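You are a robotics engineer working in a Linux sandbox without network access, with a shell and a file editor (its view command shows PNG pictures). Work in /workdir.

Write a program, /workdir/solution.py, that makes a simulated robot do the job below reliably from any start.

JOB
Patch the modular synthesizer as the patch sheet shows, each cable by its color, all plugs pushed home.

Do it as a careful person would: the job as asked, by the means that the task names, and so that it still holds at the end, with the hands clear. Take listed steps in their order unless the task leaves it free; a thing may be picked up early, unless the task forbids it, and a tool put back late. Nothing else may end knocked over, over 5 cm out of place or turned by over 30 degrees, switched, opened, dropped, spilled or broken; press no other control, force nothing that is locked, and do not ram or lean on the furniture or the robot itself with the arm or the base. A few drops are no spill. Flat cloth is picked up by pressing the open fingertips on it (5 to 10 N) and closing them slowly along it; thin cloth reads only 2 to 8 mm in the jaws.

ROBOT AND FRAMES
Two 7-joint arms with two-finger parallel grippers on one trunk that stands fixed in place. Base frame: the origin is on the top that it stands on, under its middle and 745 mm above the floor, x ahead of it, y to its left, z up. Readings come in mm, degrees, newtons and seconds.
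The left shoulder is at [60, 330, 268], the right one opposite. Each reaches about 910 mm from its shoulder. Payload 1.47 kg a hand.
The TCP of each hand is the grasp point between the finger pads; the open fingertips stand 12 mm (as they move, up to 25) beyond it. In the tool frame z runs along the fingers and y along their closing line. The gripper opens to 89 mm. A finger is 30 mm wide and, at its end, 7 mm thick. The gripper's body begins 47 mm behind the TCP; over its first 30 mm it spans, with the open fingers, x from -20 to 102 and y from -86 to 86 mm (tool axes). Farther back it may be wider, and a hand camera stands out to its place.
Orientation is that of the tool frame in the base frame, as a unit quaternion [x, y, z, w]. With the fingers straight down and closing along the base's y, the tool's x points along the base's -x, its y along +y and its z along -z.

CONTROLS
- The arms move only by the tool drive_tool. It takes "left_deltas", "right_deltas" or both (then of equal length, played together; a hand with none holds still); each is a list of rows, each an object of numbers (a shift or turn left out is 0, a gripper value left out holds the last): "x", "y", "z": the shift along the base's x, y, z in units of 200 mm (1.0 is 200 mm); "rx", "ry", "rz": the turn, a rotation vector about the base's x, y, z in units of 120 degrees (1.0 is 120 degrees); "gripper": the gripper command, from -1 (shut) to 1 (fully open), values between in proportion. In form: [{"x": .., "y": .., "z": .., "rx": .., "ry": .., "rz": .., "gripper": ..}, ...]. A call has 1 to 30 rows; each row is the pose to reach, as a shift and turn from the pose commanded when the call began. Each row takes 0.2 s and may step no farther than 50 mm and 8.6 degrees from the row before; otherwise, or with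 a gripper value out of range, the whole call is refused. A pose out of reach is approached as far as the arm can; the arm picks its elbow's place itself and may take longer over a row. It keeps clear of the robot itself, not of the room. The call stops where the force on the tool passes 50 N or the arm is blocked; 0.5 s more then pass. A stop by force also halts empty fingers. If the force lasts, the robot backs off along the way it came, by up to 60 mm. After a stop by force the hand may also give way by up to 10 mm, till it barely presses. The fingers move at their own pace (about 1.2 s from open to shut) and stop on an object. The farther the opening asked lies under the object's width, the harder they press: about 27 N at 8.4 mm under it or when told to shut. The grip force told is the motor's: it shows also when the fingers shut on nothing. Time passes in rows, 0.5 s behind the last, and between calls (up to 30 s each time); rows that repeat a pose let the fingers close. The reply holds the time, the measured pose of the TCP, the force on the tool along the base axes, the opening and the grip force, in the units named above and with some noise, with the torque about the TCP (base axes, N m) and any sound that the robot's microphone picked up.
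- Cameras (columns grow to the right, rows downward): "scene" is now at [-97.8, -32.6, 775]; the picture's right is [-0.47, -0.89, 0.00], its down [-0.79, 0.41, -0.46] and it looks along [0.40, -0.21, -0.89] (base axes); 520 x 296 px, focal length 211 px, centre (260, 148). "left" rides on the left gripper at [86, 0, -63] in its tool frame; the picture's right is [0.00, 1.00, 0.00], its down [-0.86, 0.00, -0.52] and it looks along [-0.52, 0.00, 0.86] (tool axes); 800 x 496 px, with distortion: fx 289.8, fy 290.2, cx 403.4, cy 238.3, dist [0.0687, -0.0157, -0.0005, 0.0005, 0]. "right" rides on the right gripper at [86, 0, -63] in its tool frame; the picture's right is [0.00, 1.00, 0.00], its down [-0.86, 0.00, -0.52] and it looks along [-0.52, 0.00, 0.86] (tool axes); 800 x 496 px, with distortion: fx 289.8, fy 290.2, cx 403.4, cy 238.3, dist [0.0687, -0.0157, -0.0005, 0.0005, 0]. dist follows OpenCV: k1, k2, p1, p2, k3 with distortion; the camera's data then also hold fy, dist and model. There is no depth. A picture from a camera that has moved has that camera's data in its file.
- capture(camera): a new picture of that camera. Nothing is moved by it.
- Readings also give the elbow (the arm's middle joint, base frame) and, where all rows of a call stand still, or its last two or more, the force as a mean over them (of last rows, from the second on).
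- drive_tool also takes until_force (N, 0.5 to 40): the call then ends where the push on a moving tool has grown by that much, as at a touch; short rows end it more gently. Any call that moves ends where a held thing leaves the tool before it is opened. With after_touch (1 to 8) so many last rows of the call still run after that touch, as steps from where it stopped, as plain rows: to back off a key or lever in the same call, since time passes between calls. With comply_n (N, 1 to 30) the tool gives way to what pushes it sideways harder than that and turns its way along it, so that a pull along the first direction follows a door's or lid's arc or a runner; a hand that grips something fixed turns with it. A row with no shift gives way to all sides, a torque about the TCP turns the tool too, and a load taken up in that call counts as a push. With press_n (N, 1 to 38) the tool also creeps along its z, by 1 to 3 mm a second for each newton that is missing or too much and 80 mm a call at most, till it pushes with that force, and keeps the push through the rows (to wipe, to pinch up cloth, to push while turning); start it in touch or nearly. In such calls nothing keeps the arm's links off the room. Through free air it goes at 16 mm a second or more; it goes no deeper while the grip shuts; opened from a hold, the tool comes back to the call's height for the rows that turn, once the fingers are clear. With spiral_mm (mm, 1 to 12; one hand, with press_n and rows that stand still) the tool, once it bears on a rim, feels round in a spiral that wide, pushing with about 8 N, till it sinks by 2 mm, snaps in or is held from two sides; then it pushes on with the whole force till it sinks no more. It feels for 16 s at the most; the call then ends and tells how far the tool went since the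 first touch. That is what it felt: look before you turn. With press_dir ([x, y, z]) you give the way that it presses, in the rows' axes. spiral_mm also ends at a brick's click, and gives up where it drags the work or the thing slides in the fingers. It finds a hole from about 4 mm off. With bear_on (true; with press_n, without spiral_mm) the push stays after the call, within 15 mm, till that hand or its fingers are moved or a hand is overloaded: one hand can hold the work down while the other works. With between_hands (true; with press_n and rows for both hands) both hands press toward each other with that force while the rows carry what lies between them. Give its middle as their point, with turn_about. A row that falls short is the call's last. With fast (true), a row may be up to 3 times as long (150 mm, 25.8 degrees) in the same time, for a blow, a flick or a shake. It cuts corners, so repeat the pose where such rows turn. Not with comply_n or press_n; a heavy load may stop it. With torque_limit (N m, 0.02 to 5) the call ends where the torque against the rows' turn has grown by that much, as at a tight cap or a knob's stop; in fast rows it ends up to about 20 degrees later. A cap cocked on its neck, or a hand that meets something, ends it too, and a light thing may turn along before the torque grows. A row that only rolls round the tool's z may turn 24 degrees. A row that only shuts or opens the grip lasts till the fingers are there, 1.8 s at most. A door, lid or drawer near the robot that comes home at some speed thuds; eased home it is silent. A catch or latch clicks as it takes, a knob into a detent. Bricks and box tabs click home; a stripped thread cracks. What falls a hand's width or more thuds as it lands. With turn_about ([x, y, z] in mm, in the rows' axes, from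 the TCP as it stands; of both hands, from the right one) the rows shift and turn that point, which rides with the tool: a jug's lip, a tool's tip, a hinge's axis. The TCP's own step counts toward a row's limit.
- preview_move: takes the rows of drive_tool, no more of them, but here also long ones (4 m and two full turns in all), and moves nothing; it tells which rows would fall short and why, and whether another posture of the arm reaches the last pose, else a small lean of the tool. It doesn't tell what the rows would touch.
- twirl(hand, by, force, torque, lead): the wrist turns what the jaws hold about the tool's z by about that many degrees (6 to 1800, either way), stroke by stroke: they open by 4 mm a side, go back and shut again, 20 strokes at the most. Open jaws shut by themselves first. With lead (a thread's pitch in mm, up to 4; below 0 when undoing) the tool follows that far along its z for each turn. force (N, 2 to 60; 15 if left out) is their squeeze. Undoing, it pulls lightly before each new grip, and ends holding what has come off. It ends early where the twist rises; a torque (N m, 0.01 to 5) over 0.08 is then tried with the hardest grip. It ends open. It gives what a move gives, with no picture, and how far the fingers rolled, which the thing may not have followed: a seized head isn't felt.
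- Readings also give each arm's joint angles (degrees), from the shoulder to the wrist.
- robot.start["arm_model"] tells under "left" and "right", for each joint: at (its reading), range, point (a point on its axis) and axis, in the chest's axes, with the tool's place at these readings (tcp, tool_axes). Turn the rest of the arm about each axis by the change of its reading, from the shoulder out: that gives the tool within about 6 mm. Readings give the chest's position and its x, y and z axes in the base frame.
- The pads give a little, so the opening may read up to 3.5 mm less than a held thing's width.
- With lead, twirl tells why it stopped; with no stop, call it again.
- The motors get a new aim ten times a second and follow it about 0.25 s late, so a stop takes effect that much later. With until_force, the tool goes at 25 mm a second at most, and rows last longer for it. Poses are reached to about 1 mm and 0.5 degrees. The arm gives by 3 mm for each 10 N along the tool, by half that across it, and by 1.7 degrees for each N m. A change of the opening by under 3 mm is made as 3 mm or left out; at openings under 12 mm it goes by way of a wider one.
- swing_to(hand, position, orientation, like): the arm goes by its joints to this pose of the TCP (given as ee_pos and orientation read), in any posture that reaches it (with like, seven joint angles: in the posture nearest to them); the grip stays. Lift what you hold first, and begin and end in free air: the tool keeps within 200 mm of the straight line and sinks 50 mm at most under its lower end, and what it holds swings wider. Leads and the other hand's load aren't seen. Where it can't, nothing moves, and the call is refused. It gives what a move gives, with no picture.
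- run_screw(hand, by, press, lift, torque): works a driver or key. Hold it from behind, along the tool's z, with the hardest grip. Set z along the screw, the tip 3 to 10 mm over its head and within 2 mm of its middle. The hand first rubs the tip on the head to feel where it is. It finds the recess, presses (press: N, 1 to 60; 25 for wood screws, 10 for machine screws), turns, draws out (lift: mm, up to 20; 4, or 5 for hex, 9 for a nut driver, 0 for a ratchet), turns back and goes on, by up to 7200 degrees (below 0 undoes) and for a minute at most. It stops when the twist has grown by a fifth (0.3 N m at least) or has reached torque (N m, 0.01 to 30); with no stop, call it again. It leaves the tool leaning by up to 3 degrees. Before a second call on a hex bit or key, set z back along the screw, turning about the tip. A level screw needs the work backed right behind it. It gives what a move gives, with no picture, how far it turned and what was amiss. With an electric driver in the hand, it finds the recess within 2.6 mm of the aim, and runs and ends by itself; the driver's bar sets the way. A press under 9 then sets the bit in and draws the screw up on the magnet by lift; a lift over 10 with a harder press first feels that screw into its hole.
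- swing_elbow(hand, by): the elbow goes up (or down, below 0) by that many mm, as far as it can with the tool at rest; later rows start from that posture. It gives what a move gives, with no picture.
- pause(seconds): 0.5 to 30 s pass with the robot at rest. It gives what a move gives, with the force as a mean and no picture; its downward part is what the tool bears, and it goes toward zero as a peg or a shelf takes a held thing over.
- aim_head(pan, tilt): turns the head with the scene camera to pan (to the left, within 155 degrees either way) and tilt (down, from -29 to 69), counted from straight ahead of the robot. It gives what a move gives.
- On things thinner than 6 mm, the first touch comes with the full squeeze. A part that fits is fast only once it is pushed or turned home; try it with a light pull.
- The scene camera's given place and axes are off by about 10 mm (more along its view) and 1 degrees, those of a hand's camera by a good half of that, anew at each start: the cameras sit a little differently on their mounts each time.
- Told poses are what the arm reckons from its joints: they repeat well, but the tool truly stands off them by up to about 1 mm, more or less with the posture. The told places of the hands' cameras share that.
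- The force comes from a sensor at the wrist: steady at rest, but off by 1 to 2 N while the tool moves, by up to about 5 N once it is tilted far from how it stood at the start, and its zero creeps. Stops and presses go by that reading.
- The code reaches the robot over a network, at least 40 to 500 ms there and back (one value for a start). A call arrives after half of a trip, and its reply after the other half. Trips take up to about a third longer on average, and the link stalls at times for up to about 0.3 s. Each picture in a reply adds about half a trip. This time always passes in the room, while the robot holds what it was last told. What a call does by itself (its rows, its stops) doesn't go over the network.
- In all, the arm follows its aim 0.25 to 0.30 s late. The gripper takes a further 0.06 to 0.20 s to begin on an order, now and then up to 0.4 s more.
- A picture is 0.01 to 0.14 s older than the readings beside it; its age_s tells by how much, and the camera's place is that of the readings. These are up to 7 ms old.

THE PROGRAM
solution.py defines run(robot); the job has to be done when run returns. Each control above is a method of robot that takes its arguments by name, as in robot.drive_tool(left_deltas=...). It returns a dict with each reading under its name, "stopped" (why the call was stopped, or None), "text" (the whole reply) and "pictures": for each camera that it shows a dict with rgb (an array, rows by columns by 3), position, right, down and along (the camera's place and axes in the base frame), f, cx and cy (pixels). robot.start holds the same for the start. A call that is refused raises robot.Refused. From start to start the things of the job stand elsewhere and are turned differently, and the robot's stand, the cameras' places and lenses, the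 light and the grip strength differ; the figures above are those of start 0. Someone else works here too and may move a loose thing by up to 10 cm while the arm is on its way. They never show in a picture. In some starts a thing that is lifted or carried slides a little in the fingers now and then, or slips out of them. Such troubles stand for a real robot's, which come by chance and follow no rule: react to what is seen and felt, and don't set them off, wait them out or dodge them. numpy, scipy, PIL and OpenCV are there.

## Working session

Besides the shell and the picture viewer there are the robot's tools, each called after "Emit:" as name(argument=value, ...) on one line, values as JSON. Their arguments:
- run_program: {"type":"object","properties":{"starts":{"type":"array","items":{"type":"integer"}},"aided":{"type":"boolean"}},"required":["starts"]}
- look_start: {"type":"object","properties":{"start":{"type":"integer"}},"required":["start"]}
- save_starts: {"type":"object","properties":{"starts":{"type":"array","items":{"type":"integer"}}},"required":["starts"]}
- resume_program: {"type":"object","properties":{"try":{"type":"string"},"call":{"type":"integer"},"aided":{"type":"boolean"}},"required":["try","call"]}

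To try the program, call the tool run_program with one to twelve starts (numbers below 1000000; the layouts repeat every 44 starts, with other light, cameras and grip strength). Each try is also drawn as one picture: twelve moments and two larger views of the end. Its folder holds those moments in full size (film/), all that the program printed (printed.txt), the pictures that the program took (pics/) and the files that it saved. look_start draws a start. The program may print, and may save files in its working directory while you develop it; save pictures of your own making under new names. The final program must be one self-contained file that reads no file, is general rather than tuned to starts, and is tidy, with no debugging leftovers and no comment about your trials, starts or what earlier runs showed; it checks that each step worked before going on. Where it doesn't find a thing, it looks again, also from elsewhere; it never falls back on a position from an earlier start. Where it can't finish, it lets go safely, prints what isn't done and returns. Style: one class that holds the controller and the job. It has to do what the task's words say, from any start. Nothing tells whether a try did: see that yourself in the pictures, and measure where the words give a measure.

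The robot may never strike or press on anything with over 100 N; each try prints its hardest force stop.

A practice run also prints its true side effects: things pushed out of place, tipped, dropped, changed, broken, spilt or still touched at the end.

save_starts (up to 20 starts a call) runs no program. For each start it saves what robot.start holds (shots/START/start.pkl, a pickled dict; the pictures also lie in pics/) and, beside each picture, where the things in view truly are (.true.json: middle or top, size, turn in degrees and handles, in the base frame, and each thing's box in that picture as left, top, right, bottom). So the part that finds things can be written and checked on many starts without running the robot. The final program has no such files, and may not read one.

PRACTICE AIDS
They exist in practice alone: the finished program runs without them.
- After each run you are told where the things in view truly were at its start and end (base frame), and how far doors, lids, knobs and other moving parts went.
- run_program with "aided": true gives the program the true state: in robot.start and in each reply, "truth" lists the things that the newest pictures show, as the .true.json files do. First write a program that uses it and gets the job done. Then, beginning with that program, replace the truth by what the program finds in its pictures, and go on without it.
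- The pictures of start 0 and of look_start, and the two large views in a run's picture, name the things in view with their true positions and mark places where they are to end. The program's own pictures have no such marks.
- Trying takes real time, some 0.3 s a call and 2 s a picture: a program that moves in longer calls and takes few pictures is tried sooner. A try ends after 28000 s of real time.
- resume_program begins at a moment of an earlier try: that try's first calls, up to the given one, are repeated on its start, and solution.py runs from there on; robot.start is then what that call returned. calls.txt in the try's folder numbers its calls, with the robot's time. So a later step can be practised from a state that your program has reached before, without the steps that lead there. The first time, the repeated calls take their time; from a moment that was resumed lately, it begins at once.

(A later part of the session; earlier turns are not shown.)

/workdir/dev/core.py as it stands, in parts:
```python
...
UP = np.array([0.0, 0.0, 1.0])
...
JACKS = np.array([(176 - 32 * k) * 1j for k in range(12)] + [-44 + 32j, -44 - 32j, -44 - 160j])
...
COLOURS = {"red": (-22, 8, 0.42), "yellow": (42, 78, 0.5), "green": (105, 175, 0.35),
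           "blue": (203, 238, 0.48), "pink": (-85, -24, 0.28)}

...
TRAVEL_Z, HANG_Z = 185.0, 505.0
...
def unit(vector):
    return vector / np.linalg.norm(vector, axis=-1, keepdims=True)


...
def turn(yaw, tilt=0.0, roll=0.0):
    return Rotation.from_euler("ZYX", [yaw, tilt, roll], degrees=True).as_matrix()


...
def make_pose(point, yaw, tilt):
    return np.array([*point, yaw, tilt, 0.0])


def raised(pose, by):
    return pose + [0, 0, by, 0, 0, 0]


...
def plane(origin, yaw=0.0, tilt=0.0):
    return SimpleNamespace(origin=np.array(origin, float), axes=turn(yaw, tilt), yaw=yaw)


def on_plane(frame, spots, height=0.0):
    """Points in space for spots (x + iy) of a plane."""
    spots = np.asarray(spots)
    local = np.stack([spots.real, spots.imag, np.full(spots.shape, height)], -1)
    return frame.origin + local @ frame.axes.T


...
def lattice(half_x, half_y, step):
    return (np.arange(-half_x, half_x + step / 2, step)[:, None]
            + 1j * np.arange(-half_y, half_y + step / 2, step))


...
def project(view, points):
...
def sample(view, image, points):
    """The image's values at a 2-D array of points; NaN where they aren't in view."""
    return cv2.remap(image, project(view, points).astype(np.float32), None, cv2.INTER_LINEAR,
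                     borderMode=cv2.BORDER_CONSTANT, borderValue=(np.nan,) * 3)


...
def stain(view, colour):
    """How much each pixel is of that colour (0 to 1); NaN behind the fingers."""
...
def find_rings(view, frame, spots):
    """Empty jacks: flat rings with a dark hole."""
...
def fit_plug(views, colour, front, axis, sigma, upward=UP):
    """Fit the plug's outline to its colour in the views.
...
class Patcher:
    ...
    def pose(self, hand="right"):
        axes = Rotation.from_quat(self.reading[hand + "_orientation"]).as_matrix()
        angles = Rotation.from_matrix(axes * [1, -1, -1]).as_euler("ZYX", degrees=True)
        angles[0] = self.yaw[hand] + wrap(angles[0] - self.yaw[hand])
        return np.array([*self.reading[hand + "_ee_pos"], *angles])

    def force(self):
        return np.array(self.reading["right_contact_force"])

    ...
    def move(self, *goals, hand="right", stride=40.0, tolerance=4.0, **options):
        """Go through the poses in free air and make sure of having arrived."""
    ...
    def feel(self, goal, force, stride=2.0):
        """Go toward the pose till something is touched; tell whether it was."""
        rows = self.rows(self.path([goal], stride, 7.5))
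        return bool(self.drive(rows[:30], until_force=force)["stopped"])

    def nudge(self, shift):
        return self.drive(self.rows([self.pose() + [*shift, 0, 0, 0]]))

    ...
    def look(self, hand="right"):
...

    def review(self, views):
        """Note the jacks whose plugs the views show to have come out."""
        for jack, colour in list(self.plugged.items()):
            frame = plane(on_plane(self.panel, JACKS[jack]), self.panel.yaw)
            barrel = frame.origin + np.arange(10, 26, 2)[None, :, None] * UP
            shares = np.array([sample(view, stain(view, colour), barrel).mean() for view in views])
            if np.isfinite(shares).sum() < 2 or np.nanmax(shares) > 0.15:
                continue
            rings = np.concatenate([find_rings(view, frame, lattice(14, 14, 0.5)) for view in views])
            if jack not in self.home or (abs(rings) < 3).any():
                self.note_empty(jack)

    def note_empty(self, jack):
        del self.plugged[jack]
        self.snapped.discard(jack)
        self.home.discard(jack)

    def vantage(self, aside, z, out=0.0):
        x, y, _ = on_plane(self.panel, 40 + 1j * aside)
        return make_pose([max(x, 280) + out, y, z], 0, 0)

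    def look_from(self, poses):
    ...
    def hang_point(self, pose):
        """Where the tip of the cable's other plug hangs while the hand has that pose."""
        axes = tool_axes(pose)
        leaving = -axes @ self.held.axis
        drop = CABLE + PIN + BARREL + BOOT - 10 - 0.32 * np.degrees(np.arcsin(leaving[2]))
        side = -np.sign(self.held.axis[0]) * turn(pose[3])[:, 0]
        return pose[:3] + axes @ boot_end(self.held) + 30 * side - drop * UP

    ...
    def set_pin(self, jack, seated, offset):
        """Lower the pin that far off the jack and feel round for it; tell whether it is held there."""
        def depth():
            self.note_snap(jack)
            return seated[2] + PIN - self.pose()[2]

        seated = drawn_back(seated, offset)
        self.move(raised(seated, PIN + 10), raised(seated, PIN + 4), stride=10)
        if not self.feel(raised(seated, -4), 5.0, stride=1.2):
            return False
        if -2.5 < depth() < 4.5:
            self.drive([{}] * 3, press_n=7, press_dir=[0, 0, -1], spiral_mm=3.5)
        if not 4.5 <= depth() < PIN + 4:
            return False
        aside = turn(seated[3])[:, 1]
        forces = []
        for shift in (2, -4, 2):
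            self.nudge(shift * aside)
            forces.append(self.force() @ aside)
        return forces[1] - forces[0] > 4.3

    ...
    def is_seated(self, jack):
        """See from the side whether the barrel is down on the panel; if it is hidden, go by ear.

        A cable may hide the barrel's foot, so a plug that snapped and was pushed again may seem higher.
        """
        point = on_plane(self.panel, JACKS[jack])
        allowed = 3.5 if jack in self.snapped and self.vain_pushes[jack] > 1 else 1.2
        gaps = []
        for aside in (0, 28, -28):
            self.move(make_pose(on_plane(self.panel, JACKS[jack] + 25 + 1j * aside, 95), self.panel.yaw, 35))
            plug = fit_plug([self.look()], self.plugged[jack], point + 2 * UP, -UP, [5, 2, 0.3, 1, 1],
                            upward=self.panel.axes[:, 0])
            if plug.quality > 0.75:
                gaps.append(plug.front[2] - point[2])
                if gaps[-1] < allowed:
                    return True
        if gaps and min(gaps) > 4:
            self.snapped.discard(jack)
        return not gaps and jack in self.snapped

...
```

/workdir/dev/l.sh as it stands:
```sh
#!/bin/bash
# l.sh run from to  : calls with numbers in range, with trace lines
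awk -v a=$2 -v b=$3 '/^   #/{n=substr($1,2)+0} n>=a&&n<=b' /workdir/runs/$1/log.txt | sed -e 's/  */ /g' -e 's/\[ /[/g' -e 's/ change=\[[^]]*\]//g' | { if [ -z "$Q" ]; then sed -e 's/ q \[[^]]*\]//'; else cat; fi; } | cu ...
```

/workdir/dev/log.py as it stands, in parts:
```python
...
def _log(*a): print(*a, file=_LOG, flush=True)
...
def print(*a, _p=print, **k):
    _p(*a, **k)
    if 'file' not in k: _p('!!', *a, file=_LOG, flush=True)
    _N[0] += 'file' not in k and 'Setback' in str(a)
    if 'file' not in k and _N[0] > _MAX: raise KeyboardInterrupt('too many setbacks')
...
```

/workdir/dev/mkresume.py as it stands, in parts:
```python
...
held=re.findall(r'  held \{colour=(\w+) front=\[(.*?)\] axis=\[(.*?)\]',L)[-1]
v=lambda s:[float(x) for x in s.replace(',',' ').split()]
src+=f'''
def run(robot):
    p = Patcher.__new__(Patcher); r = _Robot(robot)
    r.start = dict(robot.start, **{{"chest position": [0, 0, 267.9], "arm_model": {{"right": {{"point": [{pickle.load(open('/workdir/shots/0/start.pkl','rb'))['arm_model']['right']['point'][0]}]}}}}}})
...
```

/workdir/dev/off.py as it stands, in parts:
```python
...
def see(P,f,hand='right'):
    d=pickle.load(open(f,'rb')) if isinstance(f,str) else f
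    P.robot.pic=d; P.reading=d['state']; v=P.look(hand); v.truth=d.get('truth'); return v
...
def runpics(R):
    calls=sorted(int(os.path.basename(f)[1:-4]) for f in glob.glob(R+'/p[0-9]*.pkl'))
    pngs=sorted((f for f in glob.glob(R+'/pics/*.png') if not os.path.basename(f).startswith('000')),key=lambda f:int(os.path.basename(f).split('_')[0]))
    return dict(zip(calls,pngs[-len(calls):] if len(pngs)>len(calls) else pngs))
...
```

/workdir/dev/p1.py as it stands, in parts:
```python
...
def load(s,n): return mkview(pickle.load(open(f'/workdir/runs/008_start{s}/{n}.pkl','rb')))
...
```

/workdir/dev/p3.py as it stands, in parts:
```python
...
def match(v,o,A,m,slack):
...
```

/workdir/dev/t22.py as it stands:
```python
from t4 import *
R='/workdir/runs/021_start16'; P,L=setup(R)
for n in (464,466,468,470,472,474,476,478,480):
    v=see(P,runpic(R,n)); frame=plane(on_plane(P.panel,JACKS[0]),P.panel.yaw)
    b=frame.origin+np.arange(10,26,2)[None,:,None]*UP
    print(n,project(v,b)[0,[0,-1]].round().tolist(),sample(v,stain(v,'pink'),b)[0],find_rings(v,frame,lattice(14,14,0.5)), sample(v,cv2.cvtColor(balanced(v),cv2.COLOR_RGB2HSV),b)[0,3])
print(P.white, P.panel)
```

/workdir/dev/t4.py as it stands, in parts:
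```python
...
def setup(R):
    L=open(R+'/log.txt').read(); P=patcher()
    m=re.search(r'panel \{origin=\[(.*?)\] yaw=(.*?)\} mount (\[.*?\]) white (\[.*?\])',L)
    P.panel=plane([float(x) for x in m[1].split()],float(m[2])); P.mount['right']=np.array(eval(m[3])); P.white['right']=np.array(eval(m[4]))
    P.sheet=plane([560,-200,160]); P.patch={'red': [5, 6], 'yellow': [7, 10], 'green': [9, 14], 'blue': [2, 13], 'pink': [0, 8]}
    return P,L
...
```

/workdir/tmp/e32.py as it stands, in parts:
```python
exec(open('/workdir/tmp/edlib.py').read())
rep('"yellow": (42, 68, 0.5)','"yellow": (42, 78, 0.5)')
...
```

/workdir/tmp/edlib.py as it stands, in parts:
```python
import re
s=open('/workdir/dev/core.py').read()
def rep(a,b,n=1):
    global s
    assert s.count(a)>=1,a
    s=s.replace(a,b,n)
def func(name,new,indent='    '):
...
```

View /workdir/tmp/m.png

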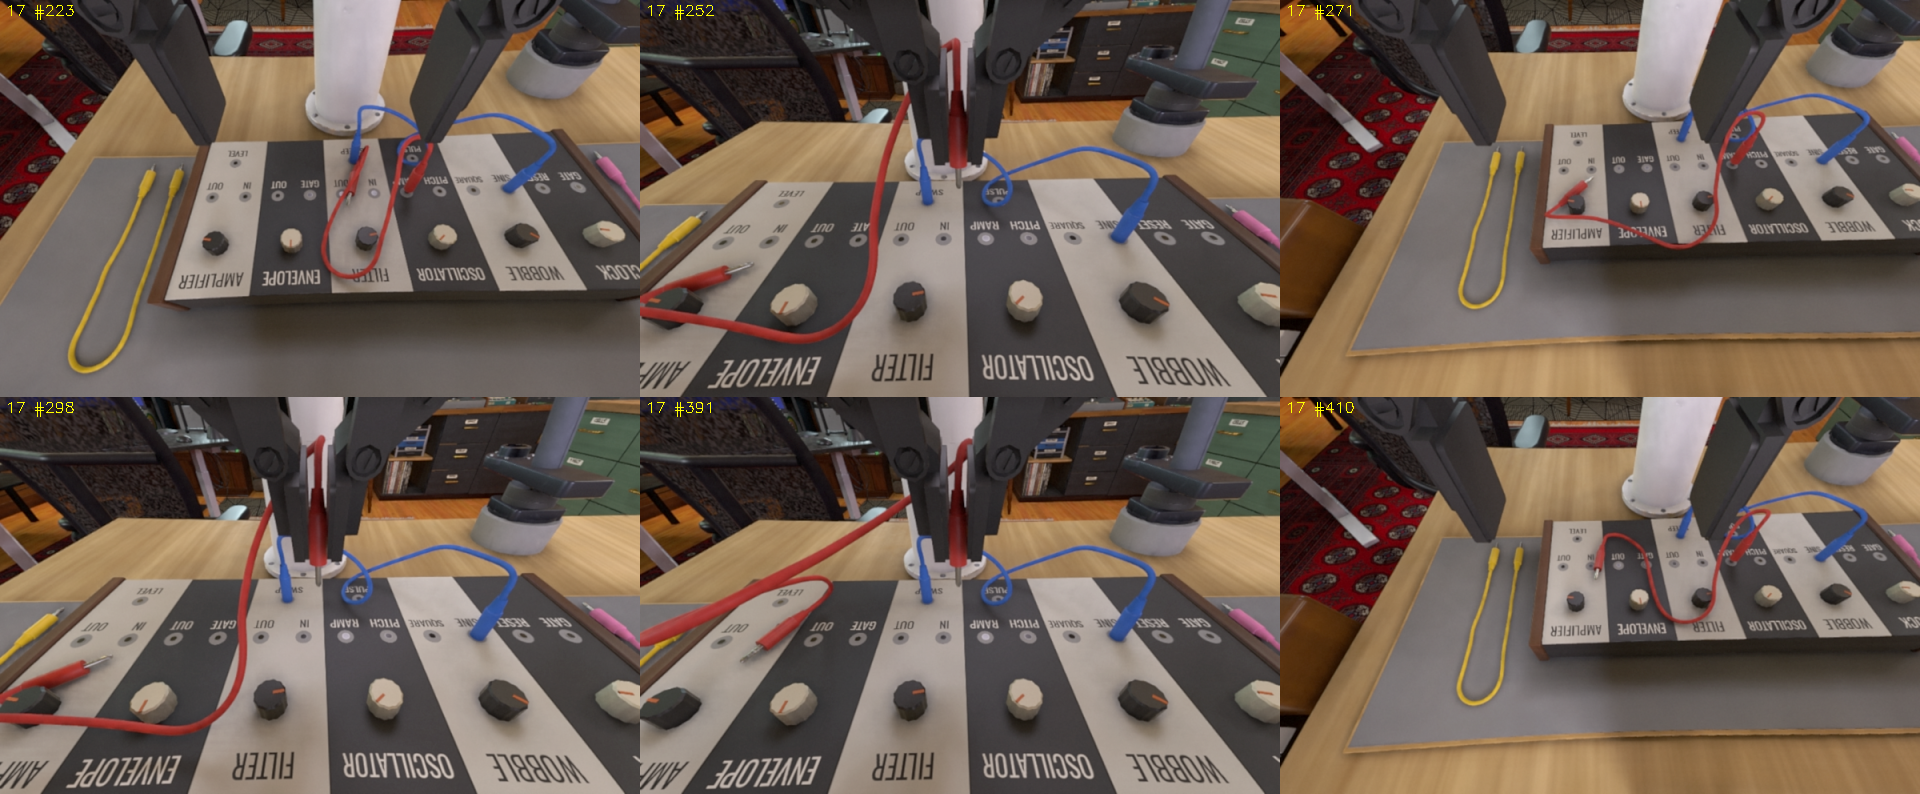

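```bash
cd /workdir && cat > tmp/e30.py <<'EOF'
exec(open('/workdir/tmp/edlib.py').read())
rep('"pink": (-85, -24, 0.28)','"pink": (-108, -24, 0.28)')
func('review','''
    def review(self, views):
        """Note where the views show a plug to have come out of its jack, or to have stayed in it."""
        for colour, jack in ((colour, jack) for colour, jacks in self.patch.items() for jack in jacks):
            frame = plane(on_plane(self.panel, JACKS[jack]), self.panel.yaw)
            barrel = frame.origin + np.arange(10, 26, 2)[None, :, None] * UP
            shares = np.array([sample(view, stain(view, colour), barrel).mean() for view in views])
            shares = shares[np.isfinite(shares)]
            if len(shares) < 2:
                continue
            if jack in self.plugged and shares.max() < 0.15:
                if any((abs(find_rings(view, frame, lattice(14, 14, 0.5))) < 3).any() for view in views):
                    self.note_empty(jack)
            elif jack not in self.plugged and shares.min() > 0.5:
                if (plug := self.fit_standing(views, colour, jack)).quality > 0.75 and plug.views > 1:
                    self.plugged[jack] = colour

    def fit_standing(self, views, colour, jack):
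        return fit_plug(views, colour, on_plane(self.panel, JACKS[jack], 2.0), -UP, [5, 2, 0.3, 1, 1],
                        upward=self.panel.axes[:, 0])
''')
rep('''            plug = fit_plug([self.look()], self.plugged[jack], point + 2 * UP, -UP, [5, 2, 0.3, 1, 1],
                            upward=self.panel.axes[:, 0])
''','''            plug = self.fit_standing([self.look()], self.plugged[jack], jack)
''')
rep('''        if not self.feel(raised(seated, -4), 5.0, stride=1.2):
''','''        unloaded = self.force()[2]
        if not self.feel(raised(seated, -4), 5.0, stride=1.2):
''')
rep('''        aside = turn(seated[3])[:, 1]
        forces = []
''','''        self.nudge(0.3 * max(self.force()[2] - unloaded, 0) * UP)
        aside = turn(seated[3])[:, 1]
        forces = []
''')
open('/workdir/dev/core.py','w').write(s)
EOF
python3 tmp/e30.py; cd dev; python3 t22.py | cut -c1-140; cat t17.py; echo ----; cat t19.py; echo ----; cat t20.py; echo; cat off.py; cat st.py; nproc
```

```text
464 [[515.0, 257.0], [521.0, 268.0]] [0.6  0.59 0.6  0.58 0.59 0.6  0.61 0.61] [] [260.33   0.3  257.34]
466 [[609.0, 201.0], [622.0, 210.0]] [0.68 0.67 0.66 0.66 0.64 0.66 0.66 0.64] [] [271.24   0.33 233.57]
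468 [[706.0, 254.0], [725.0, 266.0]] [0.66 0.66 0.65 0.65 0.63 0.63 0.62 0.64] [] [268.57   0.33 246.01]
470 [[499.0, 208.0], [503.0, 214.0]] [0.64 0.63 0.63 0.63 0.62 0.62 0.64 0.65] [] [268.91   0.32 231.54]
472 [[229.0, 215.0], [221.0, 221.0]] [0.99 0.99 0.97 0.96 0.94 0.92 0.92 0.9 ] [] [303.91   0.42 171.66]
474 [[-35.0, 217.0], [-54.0, 224.0]] [nan nan nan nan nan nan nan nan] [] [nan nan nan]
476 [[353.0, 260.0], [350.0, 271.0]] [0.74 0.75 0.73 0.71 0.71 0.73 0.72 0.7 ] [] [278.31   0.34 215.08]
478 [[433.0, 290.0], [434.0, 301.0]] [0.64 0.63 0.64 0.65 0.63 0.62 0.61 0.59] [] [266.39   0.32 254.78]
480 [[525.0, 255.0], [532.0, 267.0]] [0.6  0.61 0.59 0.6  0.59 0.59 0.59 0.59] [] [262.16   0.31 249.98]
{'left': array([1., 1., 1.]), 'right': array([1.12, 1.02, 0.86])} namespace(origin=array([ 253.9, -334.8,   55.1]), axes=array([[ 1.  , -0.0
       [ 0.03,  1.  ,  0.  ],
       [ 0.  ,  0.  ,  1.  ]]), yaw=1.58)
# colour statistics at true lying plugs, over all runs: hue, sat, value, stain
from t4 import *
import ast
out=[]
for R in sorted(glob.glob('/workdir/runs/01[5-8]_*')+glob.glob('/workdir/runs/02*')):
    try: P,L=setup(R)
    except Exception: continue
    L=L.split('\n'); M=runpics(R); pics=[]; colour=None; plugged={}
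    for i,l in enumerate(L):
        m=re.match(r'   #(\d+) PIC',l)
        if m: pics.append(int(m[1]))
        if l.startswith('> advance'): colour=l[11:-1]
        if l.startswith('< pick_out') and L[i+1].startswith('  truth'):
            T=ast.literal_eval(L[i+1][8:])
            out.append(dict(R=R,ns=pics[-3:],files=[M[n] for n in pics[-3:]],colour=colour,T=T,found=l.count('{')))
pickle.dump(out,open('/workdir/tmp/picks.pkl','wb')); print(len(out))
for o in out:
    loose=[t for t in o['T'] if t[2]>30]
    if o['found']!=len(loose): print(o['R'][14:],o['ns'],o['colour'],o['found'],o['T'])
----
# regression of pick_out: python3 t19.py module part  -> tmp/pick_<module>_<part>.pkl
import sys,importlib
mod=sys.argv[1]; sys.path.insert(0,'/workdir/dev'); C=importlib.import_module(mod); sys.modules['core']=C
from t4 import *
O=[o for o in pickle.load(open('/workdir/tmp/picks.pkl','rb')) if '015_' not in o['R']]
part=sys.argv[2]
O=O[int(part)::2] if part in '01' else [o for o in O if o['found']!=len([t for t in o['T'] if t[2]>30])]
res=[]; fp=C.fit_plug
for o in O:
    P,L=setup(o['R']); c=o['colour'].split(',')[0]; vs=[]
    for n,f in zip(o['ns'],o['files']):
        d=pickle.load(open(f"{o['R']}/p{n}.pkl",'rb')); d['rgb']=cv2.imread(f)[:,:,::-1].copy(); vs.append(see(P,d))
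    P.plugged={j:c for j in range(15) for t in o['T'] if t[2]<15 and np.linalg.norm(on_plane(P.panel,JACKS[j])[:2]-t[0][:2])<6}
    fits=[]
    def spy(*a,**k):
        r=fp(*a,**k); fits.append(r); return r
    C.fit_plug=spy
    plugs=P.pick_out(vs,c)
    def err(p):
        E=[(np.linalg.norm(p.front-11*p.axis-t[0]),abs(wrap(bearing(p.axis)-t[1]-90)),k) for k,t in enumerate(o['T'])]
        return min(E) if E else (99,0,-1)
    res.append(dict(o,plugs=[(p.quality,*err(p)) for p in plugs],fits=[(p.quality,p.views,*err(p)) for p in fits]))
pickle.dump(res,open(f'/workdir/tmp/pick_{mod}_{part}.pkl','wb'))
----
import pickle,sys,glob,numpy as np
R=[r for f in sorted(glob.glob(f'/workdir/tmp/pick_{sys.argv[1]}_[{sys.argv[2] if len(sys.argv)>2 else "01"}].pkl')) for r in pickle.load(open(f,'rb'))]
tq=[];fq=[]
for r in sorted(R,key=lambda r:(r['R'],r['ns'])):
    loose=[k for k,t in enumerate(r['T']) if t[2]>30]
    good=[p for p in r['plugs'] if p[1]<5 and abs(p[2]-90)>70]
    best=[max([f[0] for f in r['fits'] if f[4]==k and f[2]<5 and abs(f[3]-90)>70 and f[1]>1],default=-1) for k in loose]; tq+=best
    false=max([f[0] for f in r['fits'] if f[2]>30 and f[1]>1],default=0); fq.append(false)
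    if len(good)!=len(loose) or len(good)!=len(r['plugs']) or min(best,default=1)<0.8 or false>0.7: print(r['R'][14:],r['ns'][0],r['colour'][:3],[np.round(p[:3],2).tolist() for p in r['plugs']],'best',np.round(best,2),'false %.2f'%false)
print(len(R),'true',np.percentile(tq,[2,5,10,25,50]).round(2),'false',np.percentile(fq,[50,75,90,95,99]).round(2))

# offline helpers
import pickle,sys,json,glob,os,time
sys.path.insert(0,'/workdir/dev')
from core import *
np.set_printoptions(suppress=True,linewidth=200,precision=2)
START=pickle.load(open('/workdir/shots/0/start.pkl','rb'))
class Fake:
    start=START
    def capture(s,camera): return {'pictures':{camera:s.pic}}
    def preview_move(s,**k): return {'text':''}
def patcher(): return Patcher(Fake())
def see(P,f,hand='right'):
    d=pickle.load(open(f,'rb')) if isinstance(f,str) else f
    P.robot.pic=d; P.reading=d['state']; v=P.look(hand); v.truth=d.get('truth'); return v
STARTS=(0,2,3,5,6,7,10,11,13,16,27,30)
def runpics(R):
    calls=sorted(int(os.path.basename(f)[1:-4]) for f in glob.glob(R+'/p[0-9]*.pkl'))
    pngs=sorted((f for f in glob.glob(R+'/pics/*.png') if not os.path.basename(f).startswith('000')),key=lambda f:int(os.path.basename(f).split('_')[0]))
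    return dict(zip(calls,pngs[-len(calls):] if len(pngs)>len(calls) else pngs))
def runpic(R,n):
    d=pickle.load(open(f'{R}/p{n}.pkl','rb')); d['rgb']=cv2.imread(runpics(R)[n])[:,:,::-1].copy(); return d
def restored(R):
    P=patcher(); vars(P).update(pickle.load(open(R+'/state.pkl','rb'))); return P
# python3 dev/st.py run... : per set_pin: true tilt, offsets, depth at touch, spiral time and sink, wiggle
import re,sys,ast,numpy as np,glob
np.set_printoptions(suppress=True,precision=1)
for R in sys.argv[1:]:
  for D in sorted(glob.glob(f'/workdir/runs/{R}*')):
    L=open(D+'/log.txt').read().split('\n'); print('==',D.split('/')[-1])
    vec=lambda s:np.array([float(x) for x in re.findall(r'-?\d+\.?\d*',s)])
    g='';calls=None;tr=None
    for i,l in enumerate(L):
        if l.startswith('> take'): g=l[l.rfind('(')+1:][:2]
        if l.startswith('> draw_out'): g='dr'
        if l.startswith('< see_held'):
            fr=vec(re.search(r'front=\[(.*?)\]',l)[1]); q=float(re.search(r'quality=(-?[\d.]+)',l)[1]); c=re.search(r'colour=(\w+)',l)[1]; tr=None; ln=l[l.find('raw lean')+9:]
            if L[i+1].startswith('  truth'):
                T=[t for t in ast.literal_eval(L[i+1][8:]) if np.linalg.norm(np.array(t[0])-fr)<25]; tr=T[0][2]-{'30':0,'40':10,'48':18,'dr':0}[g] if T else None
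        if l.startswith('> set_pin'): v=vec(l); j=int(v[0]); seat=v[1:4]; calls=[]
        m=re.match(r'   #(\d+) t(\d+) r\d+ \[(.*?)\] \[.*?\] F \[(.*?)\]',l)
        if m and calls is not None: calls.append((int(m[1]),int(m[2]),vec(m[3]),vec(m[4]),l))
        if l.startswith('< set_pin'):
            n=3 if 'spiral' in calls[min(2,len(calls)-1)][4] else 2
            w=[k[3][1].item() for k in calls[n:n+2]]
            print(f'#{calls[0][0]} {c[:3]} {j} {g} q{q:.1f} T{tr} L{ln}',' | '.join(f"{k[2]-seat} {k[1]-p[1]}s" for p,k in list(zip(calls,calls[1:n]))[-1:]),f'w{w[1]-w[0]:.1f}' if len(w)==2 else '',l[10:].replace('True','')); calls=None
        if l.startswith('< is_seated') and L[i+1].startswith('  truth'):
            f=vec(re.search(r'front=\[(.*?)\]',L[i-1])[1]); T=[t for t in ast.literal_eval(L[i+1][8:]) if np.linalg.norm(np.array(t[0])-f)<22]
            if T and (T[0][0][2]!=65 or abs(f[2]-55)>0.8): print('     seat',f[2],re.search(r'quality=(-?[\d.]{3,4})',L[i-1])[1],T[0][0][2],l[12:])
2
```

```bash
cd /workdir && python3 dev/st.py 021 | tail -70; dev/l.sh 021_start17 200 222 | cut -c1-220
```

```text
#374 yel 7 30 q-0.7 T2 L0 y -1.4 [-0.2  0.1  4.8] 5s w7.6 
#453 pin 0 30 q0.3 T1 L-1 y -1.5 [-1.3  0.4  3.5] 12s w8.3 
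== 021_start17
#55 blu 2 30 q-0.0 T6 L6,-0 y 2.0 [-1.2  0.7  0.8] 18s w6.8 
#93 blu 13 30 q-0.0 T4 L3 y 2.1 [-3.7  0.2  6.8] 6s w7.9 
#172 red 5 30 q0.3 T1 L1 y 2.1 [0.3 0.  4.6] 3s w7.6 
#210 red 6 30 q0.1 T3 L3 y 2.2 [ 0.1 -0.1  9.2] 17s w5.1 
#259 red 5 dr q-0.2 T1 L-0 y 2.1 [-0.8 -0.3  5. ] 4s w8.5 
#305 red 5 dr q0.3 T1 L0 y 2.1 [-0.1  0.7  2.8] 8s w7.6 
#352 red 5 dr q1.6 T2 L-1 y 1.8 [-0.3 -0.5  4.7] 3s w7.9 
#398 red 5 dr q0.0 T2 L-0 y 2.0 [-0.2 -0.2  5.6] 3s w9.1 
#444 red 5 dr q-0.8 T3 L-2 y 2.0 [ 0.1 -0.3  5.7] 4s w9.9 
#481 red 6 30 q-1.0 T1 L1 y 1.4 [-0.5 -0.6  3.8] 3s w8.1 
#558 yel 10 30 q0.0 T6 L6,-1 y 2.0 [-0.5  0.1  8. ] 3s w6.3 
#609 yel 7 30 q0.1 T1 L0 y 1.9 [ 0.2 -1.4  0.8] 19s w8.4 
#688 pin 0 30 q-0.0 T5 L6,-0 y 2.0 [-1.8  0.4  3.9] 14s w6.5 
#726 pin 8 30 q1.2 T1 L0 y 1.9 [-0.2  0.2  5.2] 4s w7.3 
     seat 57.0 0.83 66.0 False
     seat 56.1 0.86 65.0 True
#856 gre 14 30 q0.1 T1 L0 y 2.1 [-0.4 -1.9  7.2] 5s w8.4 
#894 gre 9 48 q-1.3 T1 L-0 y 1.8 [-1.8 -1.6  4. ] 18s w7.3 
== 021_start18
#55 blu 2 30 q0.6 T1 L1 y -1.0 [-2.   0.3  4. ] 6s w8.8 
#93 blu 13 30 q-0.0 T2 L-1,-0 y 0.4 [-1.   0.   7.9] 3s w7.2 
     seat 53.0 0.84 65.0 True
#176 red 5 30 q0.2 T1 L-0 y -1.6 [ 0.5 -0.4  5.3] 4s w9.2 
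#214 red 6 30 q1.6 T1 L1 y -1.5 [-0.3 -0.7  5.6] 4s w8.6 
#293 yel 10 30 q0.4 T1 L-3 y -0.9 [-0.8  0.   4.9] 4s w8.8 
#330 yel 7 30 q1.4 T1 L0 y -1.1 [-0.4  0.   8.3] 3s w7.8 
#411 pin 0 30 q0.8 T1 L0 y -1.6 [-0.6 -0.2  8.9] 3s w5.0 
#448 pin 8 30 q-0.2 T1 L1 y -1.1 [-0.5  1.   0.4] 11s w11.2 
#530 gre 14 30 q-0.6 T1 L1 y -2.0 [-0.6 -0.1  8.2] 3s w6.1 
#568 gre 9 30 q-0.1 T1 L1,2 y -0.5 [0.3 0.1 6.2] 3s w8.3 
== 021_start19
#55 blu 2 30 q0.1 T2 L1,0 y -0.4 [0.2 0.3 9.2] 2s w7.6 
#92 blu 13 30 q0.1 T1 L-1,-1 y 0.2 [0.3 0.1 6.2] 4s w8.4 
#172 red 5 30 q-1.7 T4 L4 y 0.0 [-0.5  0.2  8.7] 2s w7.7 
#209 red 6 30 q-1.4 T1 L-0 y 0.4 [2.2 0.  3.8] 12s w9.9 
#290 yel 10 30 q-1.8 T2 L-1 y 0.5 [0.3 0.3 9.3] 2s w5.8 
#327 yel 7 30 q-1.4 T3 L2 y 0.2 [0.2 0.1 9.3] 3s w7.3 
#410 pin 0 30 q-1.6 T1 L-1 y -0.2 [ 0.2 -0.2  5.8] 3s w8.7 
#447 pin 8 30 q-1.6 T4 L2 y 0.2 [0.1 0.2 9.4] 3s w7.4 
#525 gre 14 30 q0.1 T2 L3,2 y 0.8 [-0.2  0.2  6.1] 3s w7.1 
#562 gre 9 40 q-2.0 T0 L1 y 0.8 [0.6 1.3 4.9] 12s w6.4 
     seat 53.5 0.85 65.0 True
== 021_start20
#57 blu 2 30 q-0.9 T1 L1 y 2.1 [-0.6  0.   8.5] 2s w7.5 
#94 blu 13 30 q-0.9 T1 L0 y 1.6 [-0.3 -0.2  5.4] 4s w8.2 
#186 red 5 30 q0.0 T1 L1 y 1.6 [0.5 1.8 2.6] 17s w9.1 
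#224 red 6 30 q-1.1 T1 L1 y 1.5 [ 0.  -0.1  5.7] 4s w8.7 
     seat 57.0 0.87 68.0 False
#333 yel 10 30 q-0.2 T1 L1 y 1.8 [ 1.1 -0.1  5.7] 4s w7.8 
#385 yel 7 30 q-0.3 T1 L1 y 1.6 [-0.4  0.3  5.3] 4s w6.2 
#462 pin 0 30 q-0.8 T3 L3 y 1.8 [-0.8  0.1  5. ] 4s w5.5 
#499 pin 8 30 q0.9 T1 L1 y 2.0 [-0.2  0.5  8.7] 2s w7.7 
#588 gre 14 30 q-0.3 T1 L1 y 1.4 [ 0.2 -0.5  4.9] 5s w7.8 
#626 gre 9 40 q-1.7 T1 L1 y 1.2 [0.2 0.1 5. ] 3s w7.4 
     seat 52.8 0.79 65.0 True
== 021_start21
#57 blu 2 30 q-1.4 T2 L1 y 1.1 [-0.4 -0.1  9.5] 3s w6.9 
#94 blu 13 30 q-1.5 T3 L1 y 1.4 [-0.3 -0.3  8.5] 2s w7.9 
#178 red 5 30 q-1.2 T1 L1 y 0.9 [0.3 0.4 6.1] 3s w7.4 
#229 red 6 30 q-0.1 T1 L-1 y 1.0 [ 0.3 -0.2  6.4] 3s w9.6 
#305 yel 10 30 q-1.2 T1 L1 y 0.6 [ 0.3 -0.7  3.3] 17s w7.5 
#357 yel 7 30 q0.6 T7 L-1 y 0.9 [ 0.2 -0.2  6.3] 4s w6.7 
#436 pin 0 30 q-1.6 T1 L99 y 0.8 [ 0.  -0.4  9. ] 2s w5.4 
#473 pin 8 30 q-0.6 T1 L1 y 0.9 [0.  0.4 5.4] 3s w6.6 
#553 gre 14 30 q0.1 T7 L7,-1 y 1.2 [ 1.3 -0.4  4. ] 11s w5.9 
#592 gre 9 40 q-1.9 T1 L1 y 0.1 [ 2.2 -0.9  3.6] 17s w7.7 
     seat 53.3 0.76 65.0 True
 #200 t385 r22 [355.7 -301.5 235.4] [1. 2.5 0.1] F [0.2 -0.3 0.4] o 9.2 
 #201 t386 r6 [347.6 -318.4 164.5] [1.4 18.1 -0.2] F [0.1 -0.4 -0.2] o 9.2 
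> plug_in (6)
 #202 t388 r5 [286. -297.2 154.5] [1.5 18.2 0.2] F [0.6 -1. -0.5] o 9.2 
 #203 PIC 44 right
 #204 t389 r1 [285.7 -306.9 144.9] [0.9 11.9 -0.1] F [0.4 -0.3 0. ] o 9.2 
 #205 PIC 45 right
 #206 t390 r2 [286.6 -325.5 134.2] [1.2 23.8 0. ] F [0. -0.5 0. ] o 9.2 
 #207 PIC 46 right
 #208 t392 r1 [285.9 -316.7 123. ] [1.3 30.1 -0.1] F [0. -0.5 0. ] o 9.2 
 #209 PIC 47 right
< see_held {colour=red front=[263.4 -317.3 92.1] axis=[0.004, -0.002, -1.0] quality=0.10} raw lean 3 y 2.2
 truth [([262.0, -286.0, 71.0], 102.0, 0), ([264.0, -318.0, 103.0], 118.0, 3)]
< aim [263.8 -319.7 55. ]
< cover (0, 0)
> set_pin (6, [286.4 -317.1 85.8 1.3 30.3 0. ], 0)
 #210 t394 r3 [286.2 -317.5 104.1] [1.3 30.1 -0.1] F [0.1 -0.4 0.1] o 9.2 
 #211 t396 r19 [286.5 -317.1 98.9] [1.7 30.4 0.5] F [0. -0.5 1.5] o 9.2 {'until_force': 5.0} STOP 8 the force on the tool changed by as much as was asked; the commanded pose now lies on the row's line
 #212 t413 r3 [286.5 -317.2 95. ] [3.7 31.2 0.2] F [-1.1 -2.3 6.4] o 9.5 {'press_n': 7, 'press_dir': [0, 0, -1], 'spiral_mm': 3.5} 
 #213 t414 r1 [286.4 -314.9 94.9] [4.3 31. 0.1] F [-0.5 -3.1 6.7] o 9.5 
 #214 t415 r1 [285.9 -317.7 94.7] [4.6 31.1 0.6] F [-0.8 2. 5.7] o 9.5 
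 #215 t416 r1 [285.8 -317.3 94.6] [4.3 31.1 0. ] F [-0.8 -2.5 6.7] o 9.5 
< set_pin True
 #216 t417 r1 [285.8 -317.2 94.7] [4.4 31. 0.3] F [0. -0.6 0.2] o 19.5 
> push_home (6)
 #217 t419 r4 [274.2 -319.3 111.5] [1.3 27.8 -0.2] F [0. -0.5 -0.2] o 19.5 {'until_force': 6} 
 #218 t420 r1 [274.4 -319.2 111.4] [1.3 27.9 -0.2] F [0.1 -0.3 0. ] o 0.0 
> note_empty (6)
!! Setback: there is no plug in FILTER IN.
> release ()
 #219 t421 r1 [274.4 -319.3 111.4] [1.3 27.9 -0.2] F [0. -0.5 0. ] o 18.8 
 #220 t422 r2 [274.8 -319.1 185.1] [1.3 27.7 -0. ] F [-0.1 -0.3 -0.1] o 18.8 
> advance (red)
 #221 t424 r6 [304.5 -373.7 184.7] [0.2 0.2 0.1] F [0.1 -0.4 0.2] o 18.8 
 #222 t426 r1 [304.5 -373.6 184.6] [0.2 0.2 0. ] F [0. -0.4 0.2] o 88.8 
```

```bash
cd /workdir/dev && cat > t23.py <<'EOF'
# review regression: start from both wrong beliefs, compare with truth
from t4 import *
import ast
part=int(sys.argv[1]); tot=Counter()
for R in sorted(glob.glob('/workdir/runs/01[7-8]_*')+glob.glob('/workdir/runs/02*'))[part::2]:
    P,L=setup(R); L=L.split('\n'); M=runpics(R); pics=[]
    for i,l in enumerate(L):
        m=re.match(r'   #(\d+) PIC',l)
        if m: pics.append(int(m[1]))
        if l.startswith('< pick_out') or l.startswith('< overview'):
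            vs=[]
            for n in pics[-3:]:
                d=pickle.load(open(f"{R}/p{n}.pkl",'rb')); d['rgb']=cv2.imread(M[n])[:,:,::-1].copy(); vs.append(see(P,d))
            T=[t for v in vs for t in v.truth if 'synth plug' in t['name']]
            true={j for j in range(15) for t in T if t['tilt']<25 and np.linalg.norm(on_plane(P.panel,JACKS[j])[:2]-t['centre'][:2])<6}
            P.plugged={}; P.review(vs); added=set(P.plugged)
            P.plugged={j:c for c,js in P.patch.items() for j in js}; P.review(vs); removed={j for js in P.patch.values() for j in js}-set(P.plugged)
            tot['true']+=len(true); tot['added']+=len(added&true); tot['removed']+=len(removed); tot['empty']+=10-len(true)
            if added-true or removed&true: print(R[14:],pics[-3:],'false add',added-true,'false remove',removed&true,flush=True)
print(tot)
EOF
(timeout 560 python3 t23.py 0 > ../tmp/a0.txt 2>&1 & timeout 560 python3 t23.py 1 > ../tmp/a1.txt 2>&1; wait); cat ../tmp/a0.txt ../tmp/a1.txt
```

```text
Counter({'empty': 1034, 'true': 746, 'removed': 701, 'added': 428})
Counter({'empty': 1081, 'true': 749, 'removed': 737, 'added': 442})
```

```bash
cd /workdir && cat dev/mkresume.py; dev/l.sh 021_start17 232 252 | cut -c1-200; sed -n 232,242p runs/021_start17/calls.txt | cut -c1-150
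```

```text
# python3 dev/mkresume.py run call body_file -> solution.py that resumes with the state of that call
import sys,re,pickle,numpy as np
from types import SimpleNamespace
R='/workdir/runs/'+sys.argv[1]; st=pickle.load(open(R+'/state.pkl','rb'))
src=open('/workdir/dev/core.py').read()+open('/workdir/dev/log.py').read()
L=open(R+'/log.txt').read(); L=L[:re.search(r'   #%s '%sys.argv[2],L).start()]
held=re.findall(r'  held \{colour=(\w+) front=\[(.*?)\] axis=\[(.*?)\]',L)[-1]
v=lambda s:[float(x) for x in s.replace(',',' ').split()]
src+=f'''
def run(robot):
    p = Patcher.__new__(Patcher); r = _Robot(robot)
    r.start = dict(robot.start, **{{"chest position": [0, 0, 267.9], "arm_model": {{"right": {{"point": [{pickle.load(open('/workdir/shots/0/start.pkl','rb'))['arm_model']['right']['point'][0]}]}}}}}})
    p.__init__(r)
    p.mount["right"] = np.array({st['mount']['right'].tolist()}); p.white["right"] = np.array({st['white']['right'].tolist()})
    p.panel = plane({st['panel'].origin.tolist()}, {float(st['panel'].yaw)}); p.sheet = plane({st['sheet'].origin.tolist()}, {float(st['sheet'].yaw)})
    p.patch = {st['patch']}; p.yaw["right"] = 0.0
    p.held = SimpleNamespace(colour="{held[0]}", front=np.array({v(held[1])}), axis=unit(np.array({v(held[2])})))
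    p.drive([{{}}])
    try: body(p)
    except Exception:
        _log(_tb.format_exc())
'''+open(sys.argv[3]).read()
open('/workdir/solution.py','w').write(src)
 #232 t441 r9 [297.4 -32.6 270.4] [-0.1 -0.2 0.3] F [0.1 -0.7 0.4] o 88.8 
 #233 PIC 53 right
< overview 
 seen {'red': -76, 'yellow': -256, 'green': 389, 'blue': 44, 'pink': 257}
< plan_station {tip=-12.0-138.0j way=1.0+0.0j floor=54.80 jack=5 cost=10.22}
< move_aside False
 #234 t443 r3 [297.7 -32.9 270.3] [-0.1 -0.3 -0.5] F [0. -0.4 0.2] o 88.8 
 #235 PIC 54 right
 #236 t446 r9 [302.1 -303.9 268.9] [0. 0.3 0.2] F [0.1 -0.4 0.4] o 88.8 
 #237 PIC 55 right
 #238 t448 r9 [308.3 -552.3 270.6] [0.1 -0. 0.1] F [0.1 -0.2 0.2] o 88.8 
 #239 PIC 56 right
< overview 
 seen {'red': -73, 'yellow': -256, 'green': 386, 'blue': 41, 'pink': 257}
< plan_station {tip=-12.0-138.0j way=1.0+0.0j floor=54.80 jack=5 cost=10.22}
> draw_out (5)
 #240 t451 r1 [308.3 -552.4 270.5] [0.1 0. 0. ] F [0.1 -0.2 0.2] o 24.0 
 #241 t454 r11 [295.3 -278.3 138.8] [16.4 28. 0. ] F [0.1 -0.3 0.4] o 24.0 
 #242 t456 r5 [294.9 -278.2 92.7] [16.4 27.9 0.2] F [0. -0.4 0.2] o 24.0 {'until_force': 6} 
 #243 t458 r4 [274. -284.2 93.5] [15.8 28.2 -0.2] F [0. -0.1 0.3] o 24.0 {'until_force': 6} 
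 #244 t459 r1 [273.9 -283.7 92.9] [15.9 28.3 0.1] F [-1.3 2.6 0.4] o 9.5 
 #245 t462 r8 [274.7 -284.4 123.4] [15.8 28.2 -0.2] F [0. -0.5 -0.3] o 9.5 
> note_empty (5)
> lay_out ([265.8 -344.3 59.8], {tip=-12.0-138.0j way=1.0+0.0j floor=54.80 jack=5 cost=10.22})
 #246 t478 r11 [264.8 -344.1 505.1] [15.9 0.1 0.1] F [0.3 -0.2 -0.4] o 9.5 {'until_force': 7} 
 #247 t479 r5 [296.9 -441.1 504.3] [1.6 -0.3 -0.3] F [0. -0.2 -0.1] o 9.5 
 #248 t481 r6 [295.6 -441.2 443. ] [1.1 -0.1 0.1] F [0.3 -0.2 -0.1] o 9.5 
 #249 t486 r22 [434.3 -377.2 227.5] [1. 0.2 0.1] F [0.2 -0.3 0.1] o 9.5 
 #250 t488 r4 [433.7 -328.9 200.2] [1. 0.1 0.1] F [0.2 -0.2 -0.1] o 9.5 
> plug_in (5)
 #251 t491 r12 [274.7 -305.7 156.8] [1.5 17.9 -0.4] F [0.3 -0.1 -0.1] o 9.5 
 #252 PIC 57 right
232 440.6 s drive_tool
233 440.8 s capture
234 442.9 s drive_tool
235 443.0 s capture
236 445.6 s drive_tool
237 445.7 s capture
238 448.2 s drive_tool
239 448.3 s capture
240 451.1 s drive_tool
241 453.9 s drive_tool
242 456.4 s drive_tool
```

```bash
cd /workdir && cat > tmp/body.py <<'EOF'
def body(p):
    here = p.pose(); p.held.axis = unit(np.array([0.47, 0, 0.88])); p.held.front = np.array([5.0, 0, 33.0])
    top = make_pose([265, -344, HANG_Z], here[3], 0)
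    p.move(make_pose([*here[:2], TRAVEL_Z], *here[3:5]), top, tolerance=40, until_force=7)
    p.move(make_pose([297, -441, HANG_Z], 1.6, 0), stride=25, tolerance=40)
    v = p.look(); _log('hang', p.hang_point(p.pose()), project(v, p.hang_point(p.pose())), [t for t in p.robot.truth if 'red' in t['name']])
    p.move(make_pose([297, -441, HANG_Z], 1.6, -45), tolerance=40)
    p.move(make_pose([297, -441, HANG_Z], 1.6, 0), tolerance=40)
    v = p.look(); _log('hang', p.hang_point(p.pose()), project(v, p.hang_point(p.pose())), [t for t in p.robot.truth if 'red' in t['name']])
    p.robot.pause(seconds=2)
    v = p.look(); _log('hang', p.hang_point(p.pose()), project(v, p.hang_point(p.pose())), [t for t in p.robot.truth if 'red' in t['name']])
EOF
python3 dev/mkresume.py 021_start17 245 tmp/body.py
```

```text
(no output)
```

Emit:
resume_program(try="021_start17", call=245, aided=true)

```text
start 17: the program ran to its end; ended at 488 s after 9 calls; force stops 0; side effects: ms red cable a is still touched; picture: runs/022_start17/film.png
truly, at the start (base frame, mm): red synth cable middle [308.0, 29.0, 11.0]; yellow synth cable middle [322.0, -563.0, 11.0]; yellow synth plug middle [212.0, -548.0, 14.0], turned -89.0 degrees; yellow synth plug middle [213.0, -582.0, 14.0], turned -89.0 degrees; green synth cable middle [306.0, 97.0, 11.0]; green synth plug middle [197.0, 78.0, 14.0], turned -89.0 degrees; blue synth cable middle [323.0, -631.0, 11.0]; blue synth plug middle [214.0, -616.0, 14.0], turned -89.0 degrees; blue synth plug middle [214.0, -650.0, 14.0], turned -89.0 degrees; pink synth cable middle [309.0, -39.0, 11.0]; patch sheet middle [575.0, -200.0, 133.0], turned -90.0 degrees; synth kit board middle [294.0, -268.0, 5.0], turned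 -89.0 degrees; modular synthesizer middle [270.0, -302.0, 38.0], turned -89.0 degrees
truly, at the end (base frame, mm): red synth cable middle [270.0, -459.0, 366.0]; red synth plug middle [296.0, -441.0, 480.0], turned 88.0 degrees; red synth plug middle [273.0, -455.0, 184.0], turned -21.0 degrees; yellow synth cable middle [322.0, -563.0, 11.0]; yellow synth plug middle [212.0, -548.0, 14.0], turned -89.0 degrees; yellow synth plug middle [213.0, -582.0, 14.0], turned -89.0 degrees; green synth cable middle [306.0, 97.0, 11.0]; green synth plug middle [196.0, 112.0, 14.0], turned -89.0 degrees; green synth plug middle [197.0, 78.0, 14.0], turned -89.0 degrees; blue synth cable middle [214.0, -262.0, 87.0]; blue synth plug middle [219.0, -335.0, 65.0], turned -68.0 degrees; blue synth plug middle [259.0, -190.0, 65.0], turned 104.0 degrees; pink synth cable middle [309.0, -39.0, 11.0]; pink synth plug middle [200.0, -24.0, 14.0], turned -89.0 degrees; pink synth plug middle [200.0, -58.0, 14.0], turned -89.0 degrees; yellow band t-shirt middle [312.0, 308.0, 35.0], its own corners (two of the hem, then the upper outer ends) [[354.0, 335.0, 1.0], [314.0, 298.0, 1.0], [199.0, 335.0, 1.0], [282.0, 344.0, 1.0]], the middle of its top edge [280.0, 329.0, 59.0], 16% lying open
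truly, parts that move: piano seventh octave g key slides from 0 (shut) to 10 (open) mm: -0 at the start, -0 to -0 on the way, -0 at the end; piano seventh octave f key slides from 0 (shut) to 10 (open) mm: -0 at the start, -0 to -0 on the way, -0 at the end; piano seventh octave e key slides from 0 (shut) to 10 (open) mm: -0 at the start, -0 to -0 on the way, -0 at the end; piano seventh octave f sharp key slides from 0 (shut) to 10 (open) mm: -0 at the start, -0 to -0 on the way, -0 at the end; piano seventh octave d key slides from 0 (shut) to 10 (open) mm: -0 at the start, -0 to -0 on the way, -0 at the end; piano seventh octave d sharp key slides from 0 (shut) to 10 (open) mm: -0 at the start, -0 to -0 on the way, -0 at the end
```

```bash
cd /workdir && cat runs/022_start17/log.txt | cut -c1-420; ls runs/022_start17/pics | tail -4; python3 - <<'EOF'
import cv2,glob,numpy as np
f=sorted(glob.glob('/workdir/runs/022_start17/pics/*right.png'))[-3:]
cv2.imwrite('/workdir/tmp/m.png',np.hstack([cv2.imread(x)[::-1,::-1][:,150:650] for x in f]))
EOF
```

```text
   #1 t462 r1 [ 274.4 -284.4  123.2] [15.8 28.2 -0.2] F [ 0.  -0.3 -0.2] o 9.5 q [36, -17, -23, 151, -7, 74, 4]   
   #2 t479 r11 [ 264.4 -343.7  504.7] [15.9  0.2 -0.3] F [ 0.3 -0.3 -0.2] o 9.5 q [33, -42, -14, 102, -11, 119, 1] {'until_force': 7}  
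   #3 t480 r5 [ 297.3 -442.1  505.6] [ 1.6 -0.3  0.2] F [ 0.3 -0.3  0. ] o 9.5 q [29, -37, -26, 96, -17, 117, -2]   
   #4 PIC 1 right
hang [ 255.4 -443.3  144. ] [400.6 167.7] [{'name': 'red synth cable', 'centre': [267.0, -444.0, 368.0], 'corners': [[287.0, -453.0, 388.0], [286.0, -442.0, 500.0], [250.0, -424.0, 206.0], [239.0, -434.0, 226.0]], 'top_z': 514.0}, {'name': 'red synth plug', 'centre': [297.0, -442.0, 480.0], 'size': [10.0, 10.0, 50.0], 'yaw': 88.0, 'tilt': 29, 'foot_top_z': [455.0, 504.0]}, {'name': 'red synth plug', 'centre': [261.0,
   #5 t482 r6 [ 297.  -440.2  505.1] [  1.6 -45.2  -0.1] F [ 0.4 -0.6 -0.2] o 9.5 q [24, -77, -19, 132, -27, 78, 5]   
   #6 t484 r7 [ 297.4 -441.   504.8] [1.6 0.3 0.3] F [ 0.2 -0.3 -0.2] o 9.5 q [30, -37, -26, 96, -17, 117, -2]   
   #7 PIC 2 right
hang [ 255.4 -442.2  143.5] [400.8 164.9] [{'name': 'red synth cable', 'centre': [271.0, -458.0, 366.0], 'corners': [[249.0, -466.0, 218.0], [289.0, -466.0, 364.0], [286.0, -442.0, 499.0], [263.0, -444.0, 504.0]], 'top_z': 513.0}, {'name': 'red synth plug', 'centre': [297.0, -441.0, 479.0], 'size': [10.0, 10.0, 50.0], 'yaw': 88.0, 'tilt': 28, 'foot_top_z': [454.0, 504.0]}, {'name': 'red synth plug', 'centre': [274.0,
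   #8 t487 r0 [ 296.9 -441.   505.1] [1.7 0.3 0.2] F [ 0.3 -0.2 -0.3] o 9.5 q [30, -37, -26, 96, -17, 117, -2] {'seconds': 2}  
   #9 PIC 3 right
hang [ 255.4 -442.2  143.5] [400.6 165. ] [{'name': 'red synth cable', 'centre': [270.0, -459.0, 366.0], 'corners': [[248.0, -467.0, 219.0], [288.0, -467.0, 364.0], [285.0, -442.0, 500.0], [262.0, -444.0, 504.0]], 'top_z': 514.0}, {'name': 'red synth plug', 'centre': [296.0, -441.0, 480.0], 'size': [10.0, 10.0, 50.0], 'yaw': 88.0, 'tilt': 28, 'foot_top_z': [455.0, 504.0]}, {'name': 'red synth plug', 'centre': [273.0,
292_right.json
292_right.png
294_right.json
294_right.png
```

View /workdir/tmp/m.png

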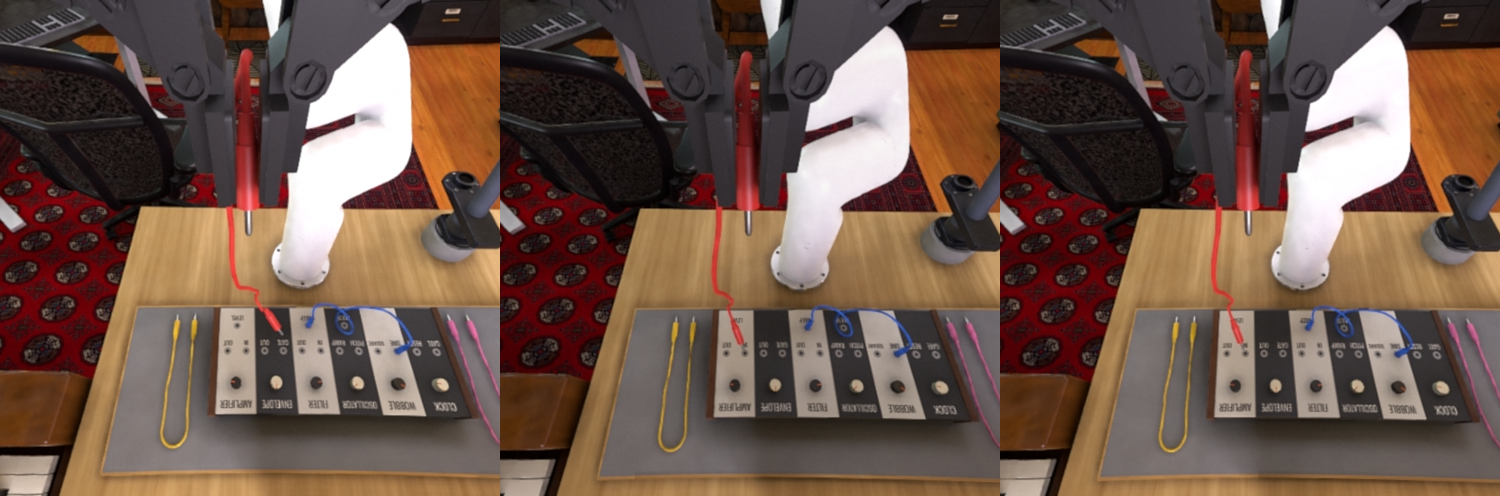

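```bash
cd /workdir && ls runs/021_start18/pics | head -12; python3 - <<'EOF'
import cv2,glob,numpy as np
f=sorted(glob.glob('/workdir/runs/021_start18/pics/*left.png'))[1]
im=cv2.imread(f); print(im.shape)
cv2.imwrite('/workdir/tmp/m.png',cv2.resize(im[::-1,::-1],None,fx=2,fy=2,interpolation=cv2.INTER_CUBIC))
EOF
python3 -m pyflakes dev/core.py; awk 'length>110{print FILENAME":"NR": "length}' dev/core.py
```

```text
000_left.json
000_left.png
000_right.json
000_right.png
000_scene.json
000_scene.png
003_left.json
003_left.png
006_left.json
006_left.png
012_right.json
012_right.png
(496, 800, 3)
dev/core.py:1004: 113
dev/core.py:1036: 118
python3.13: No module named pyflakes
```

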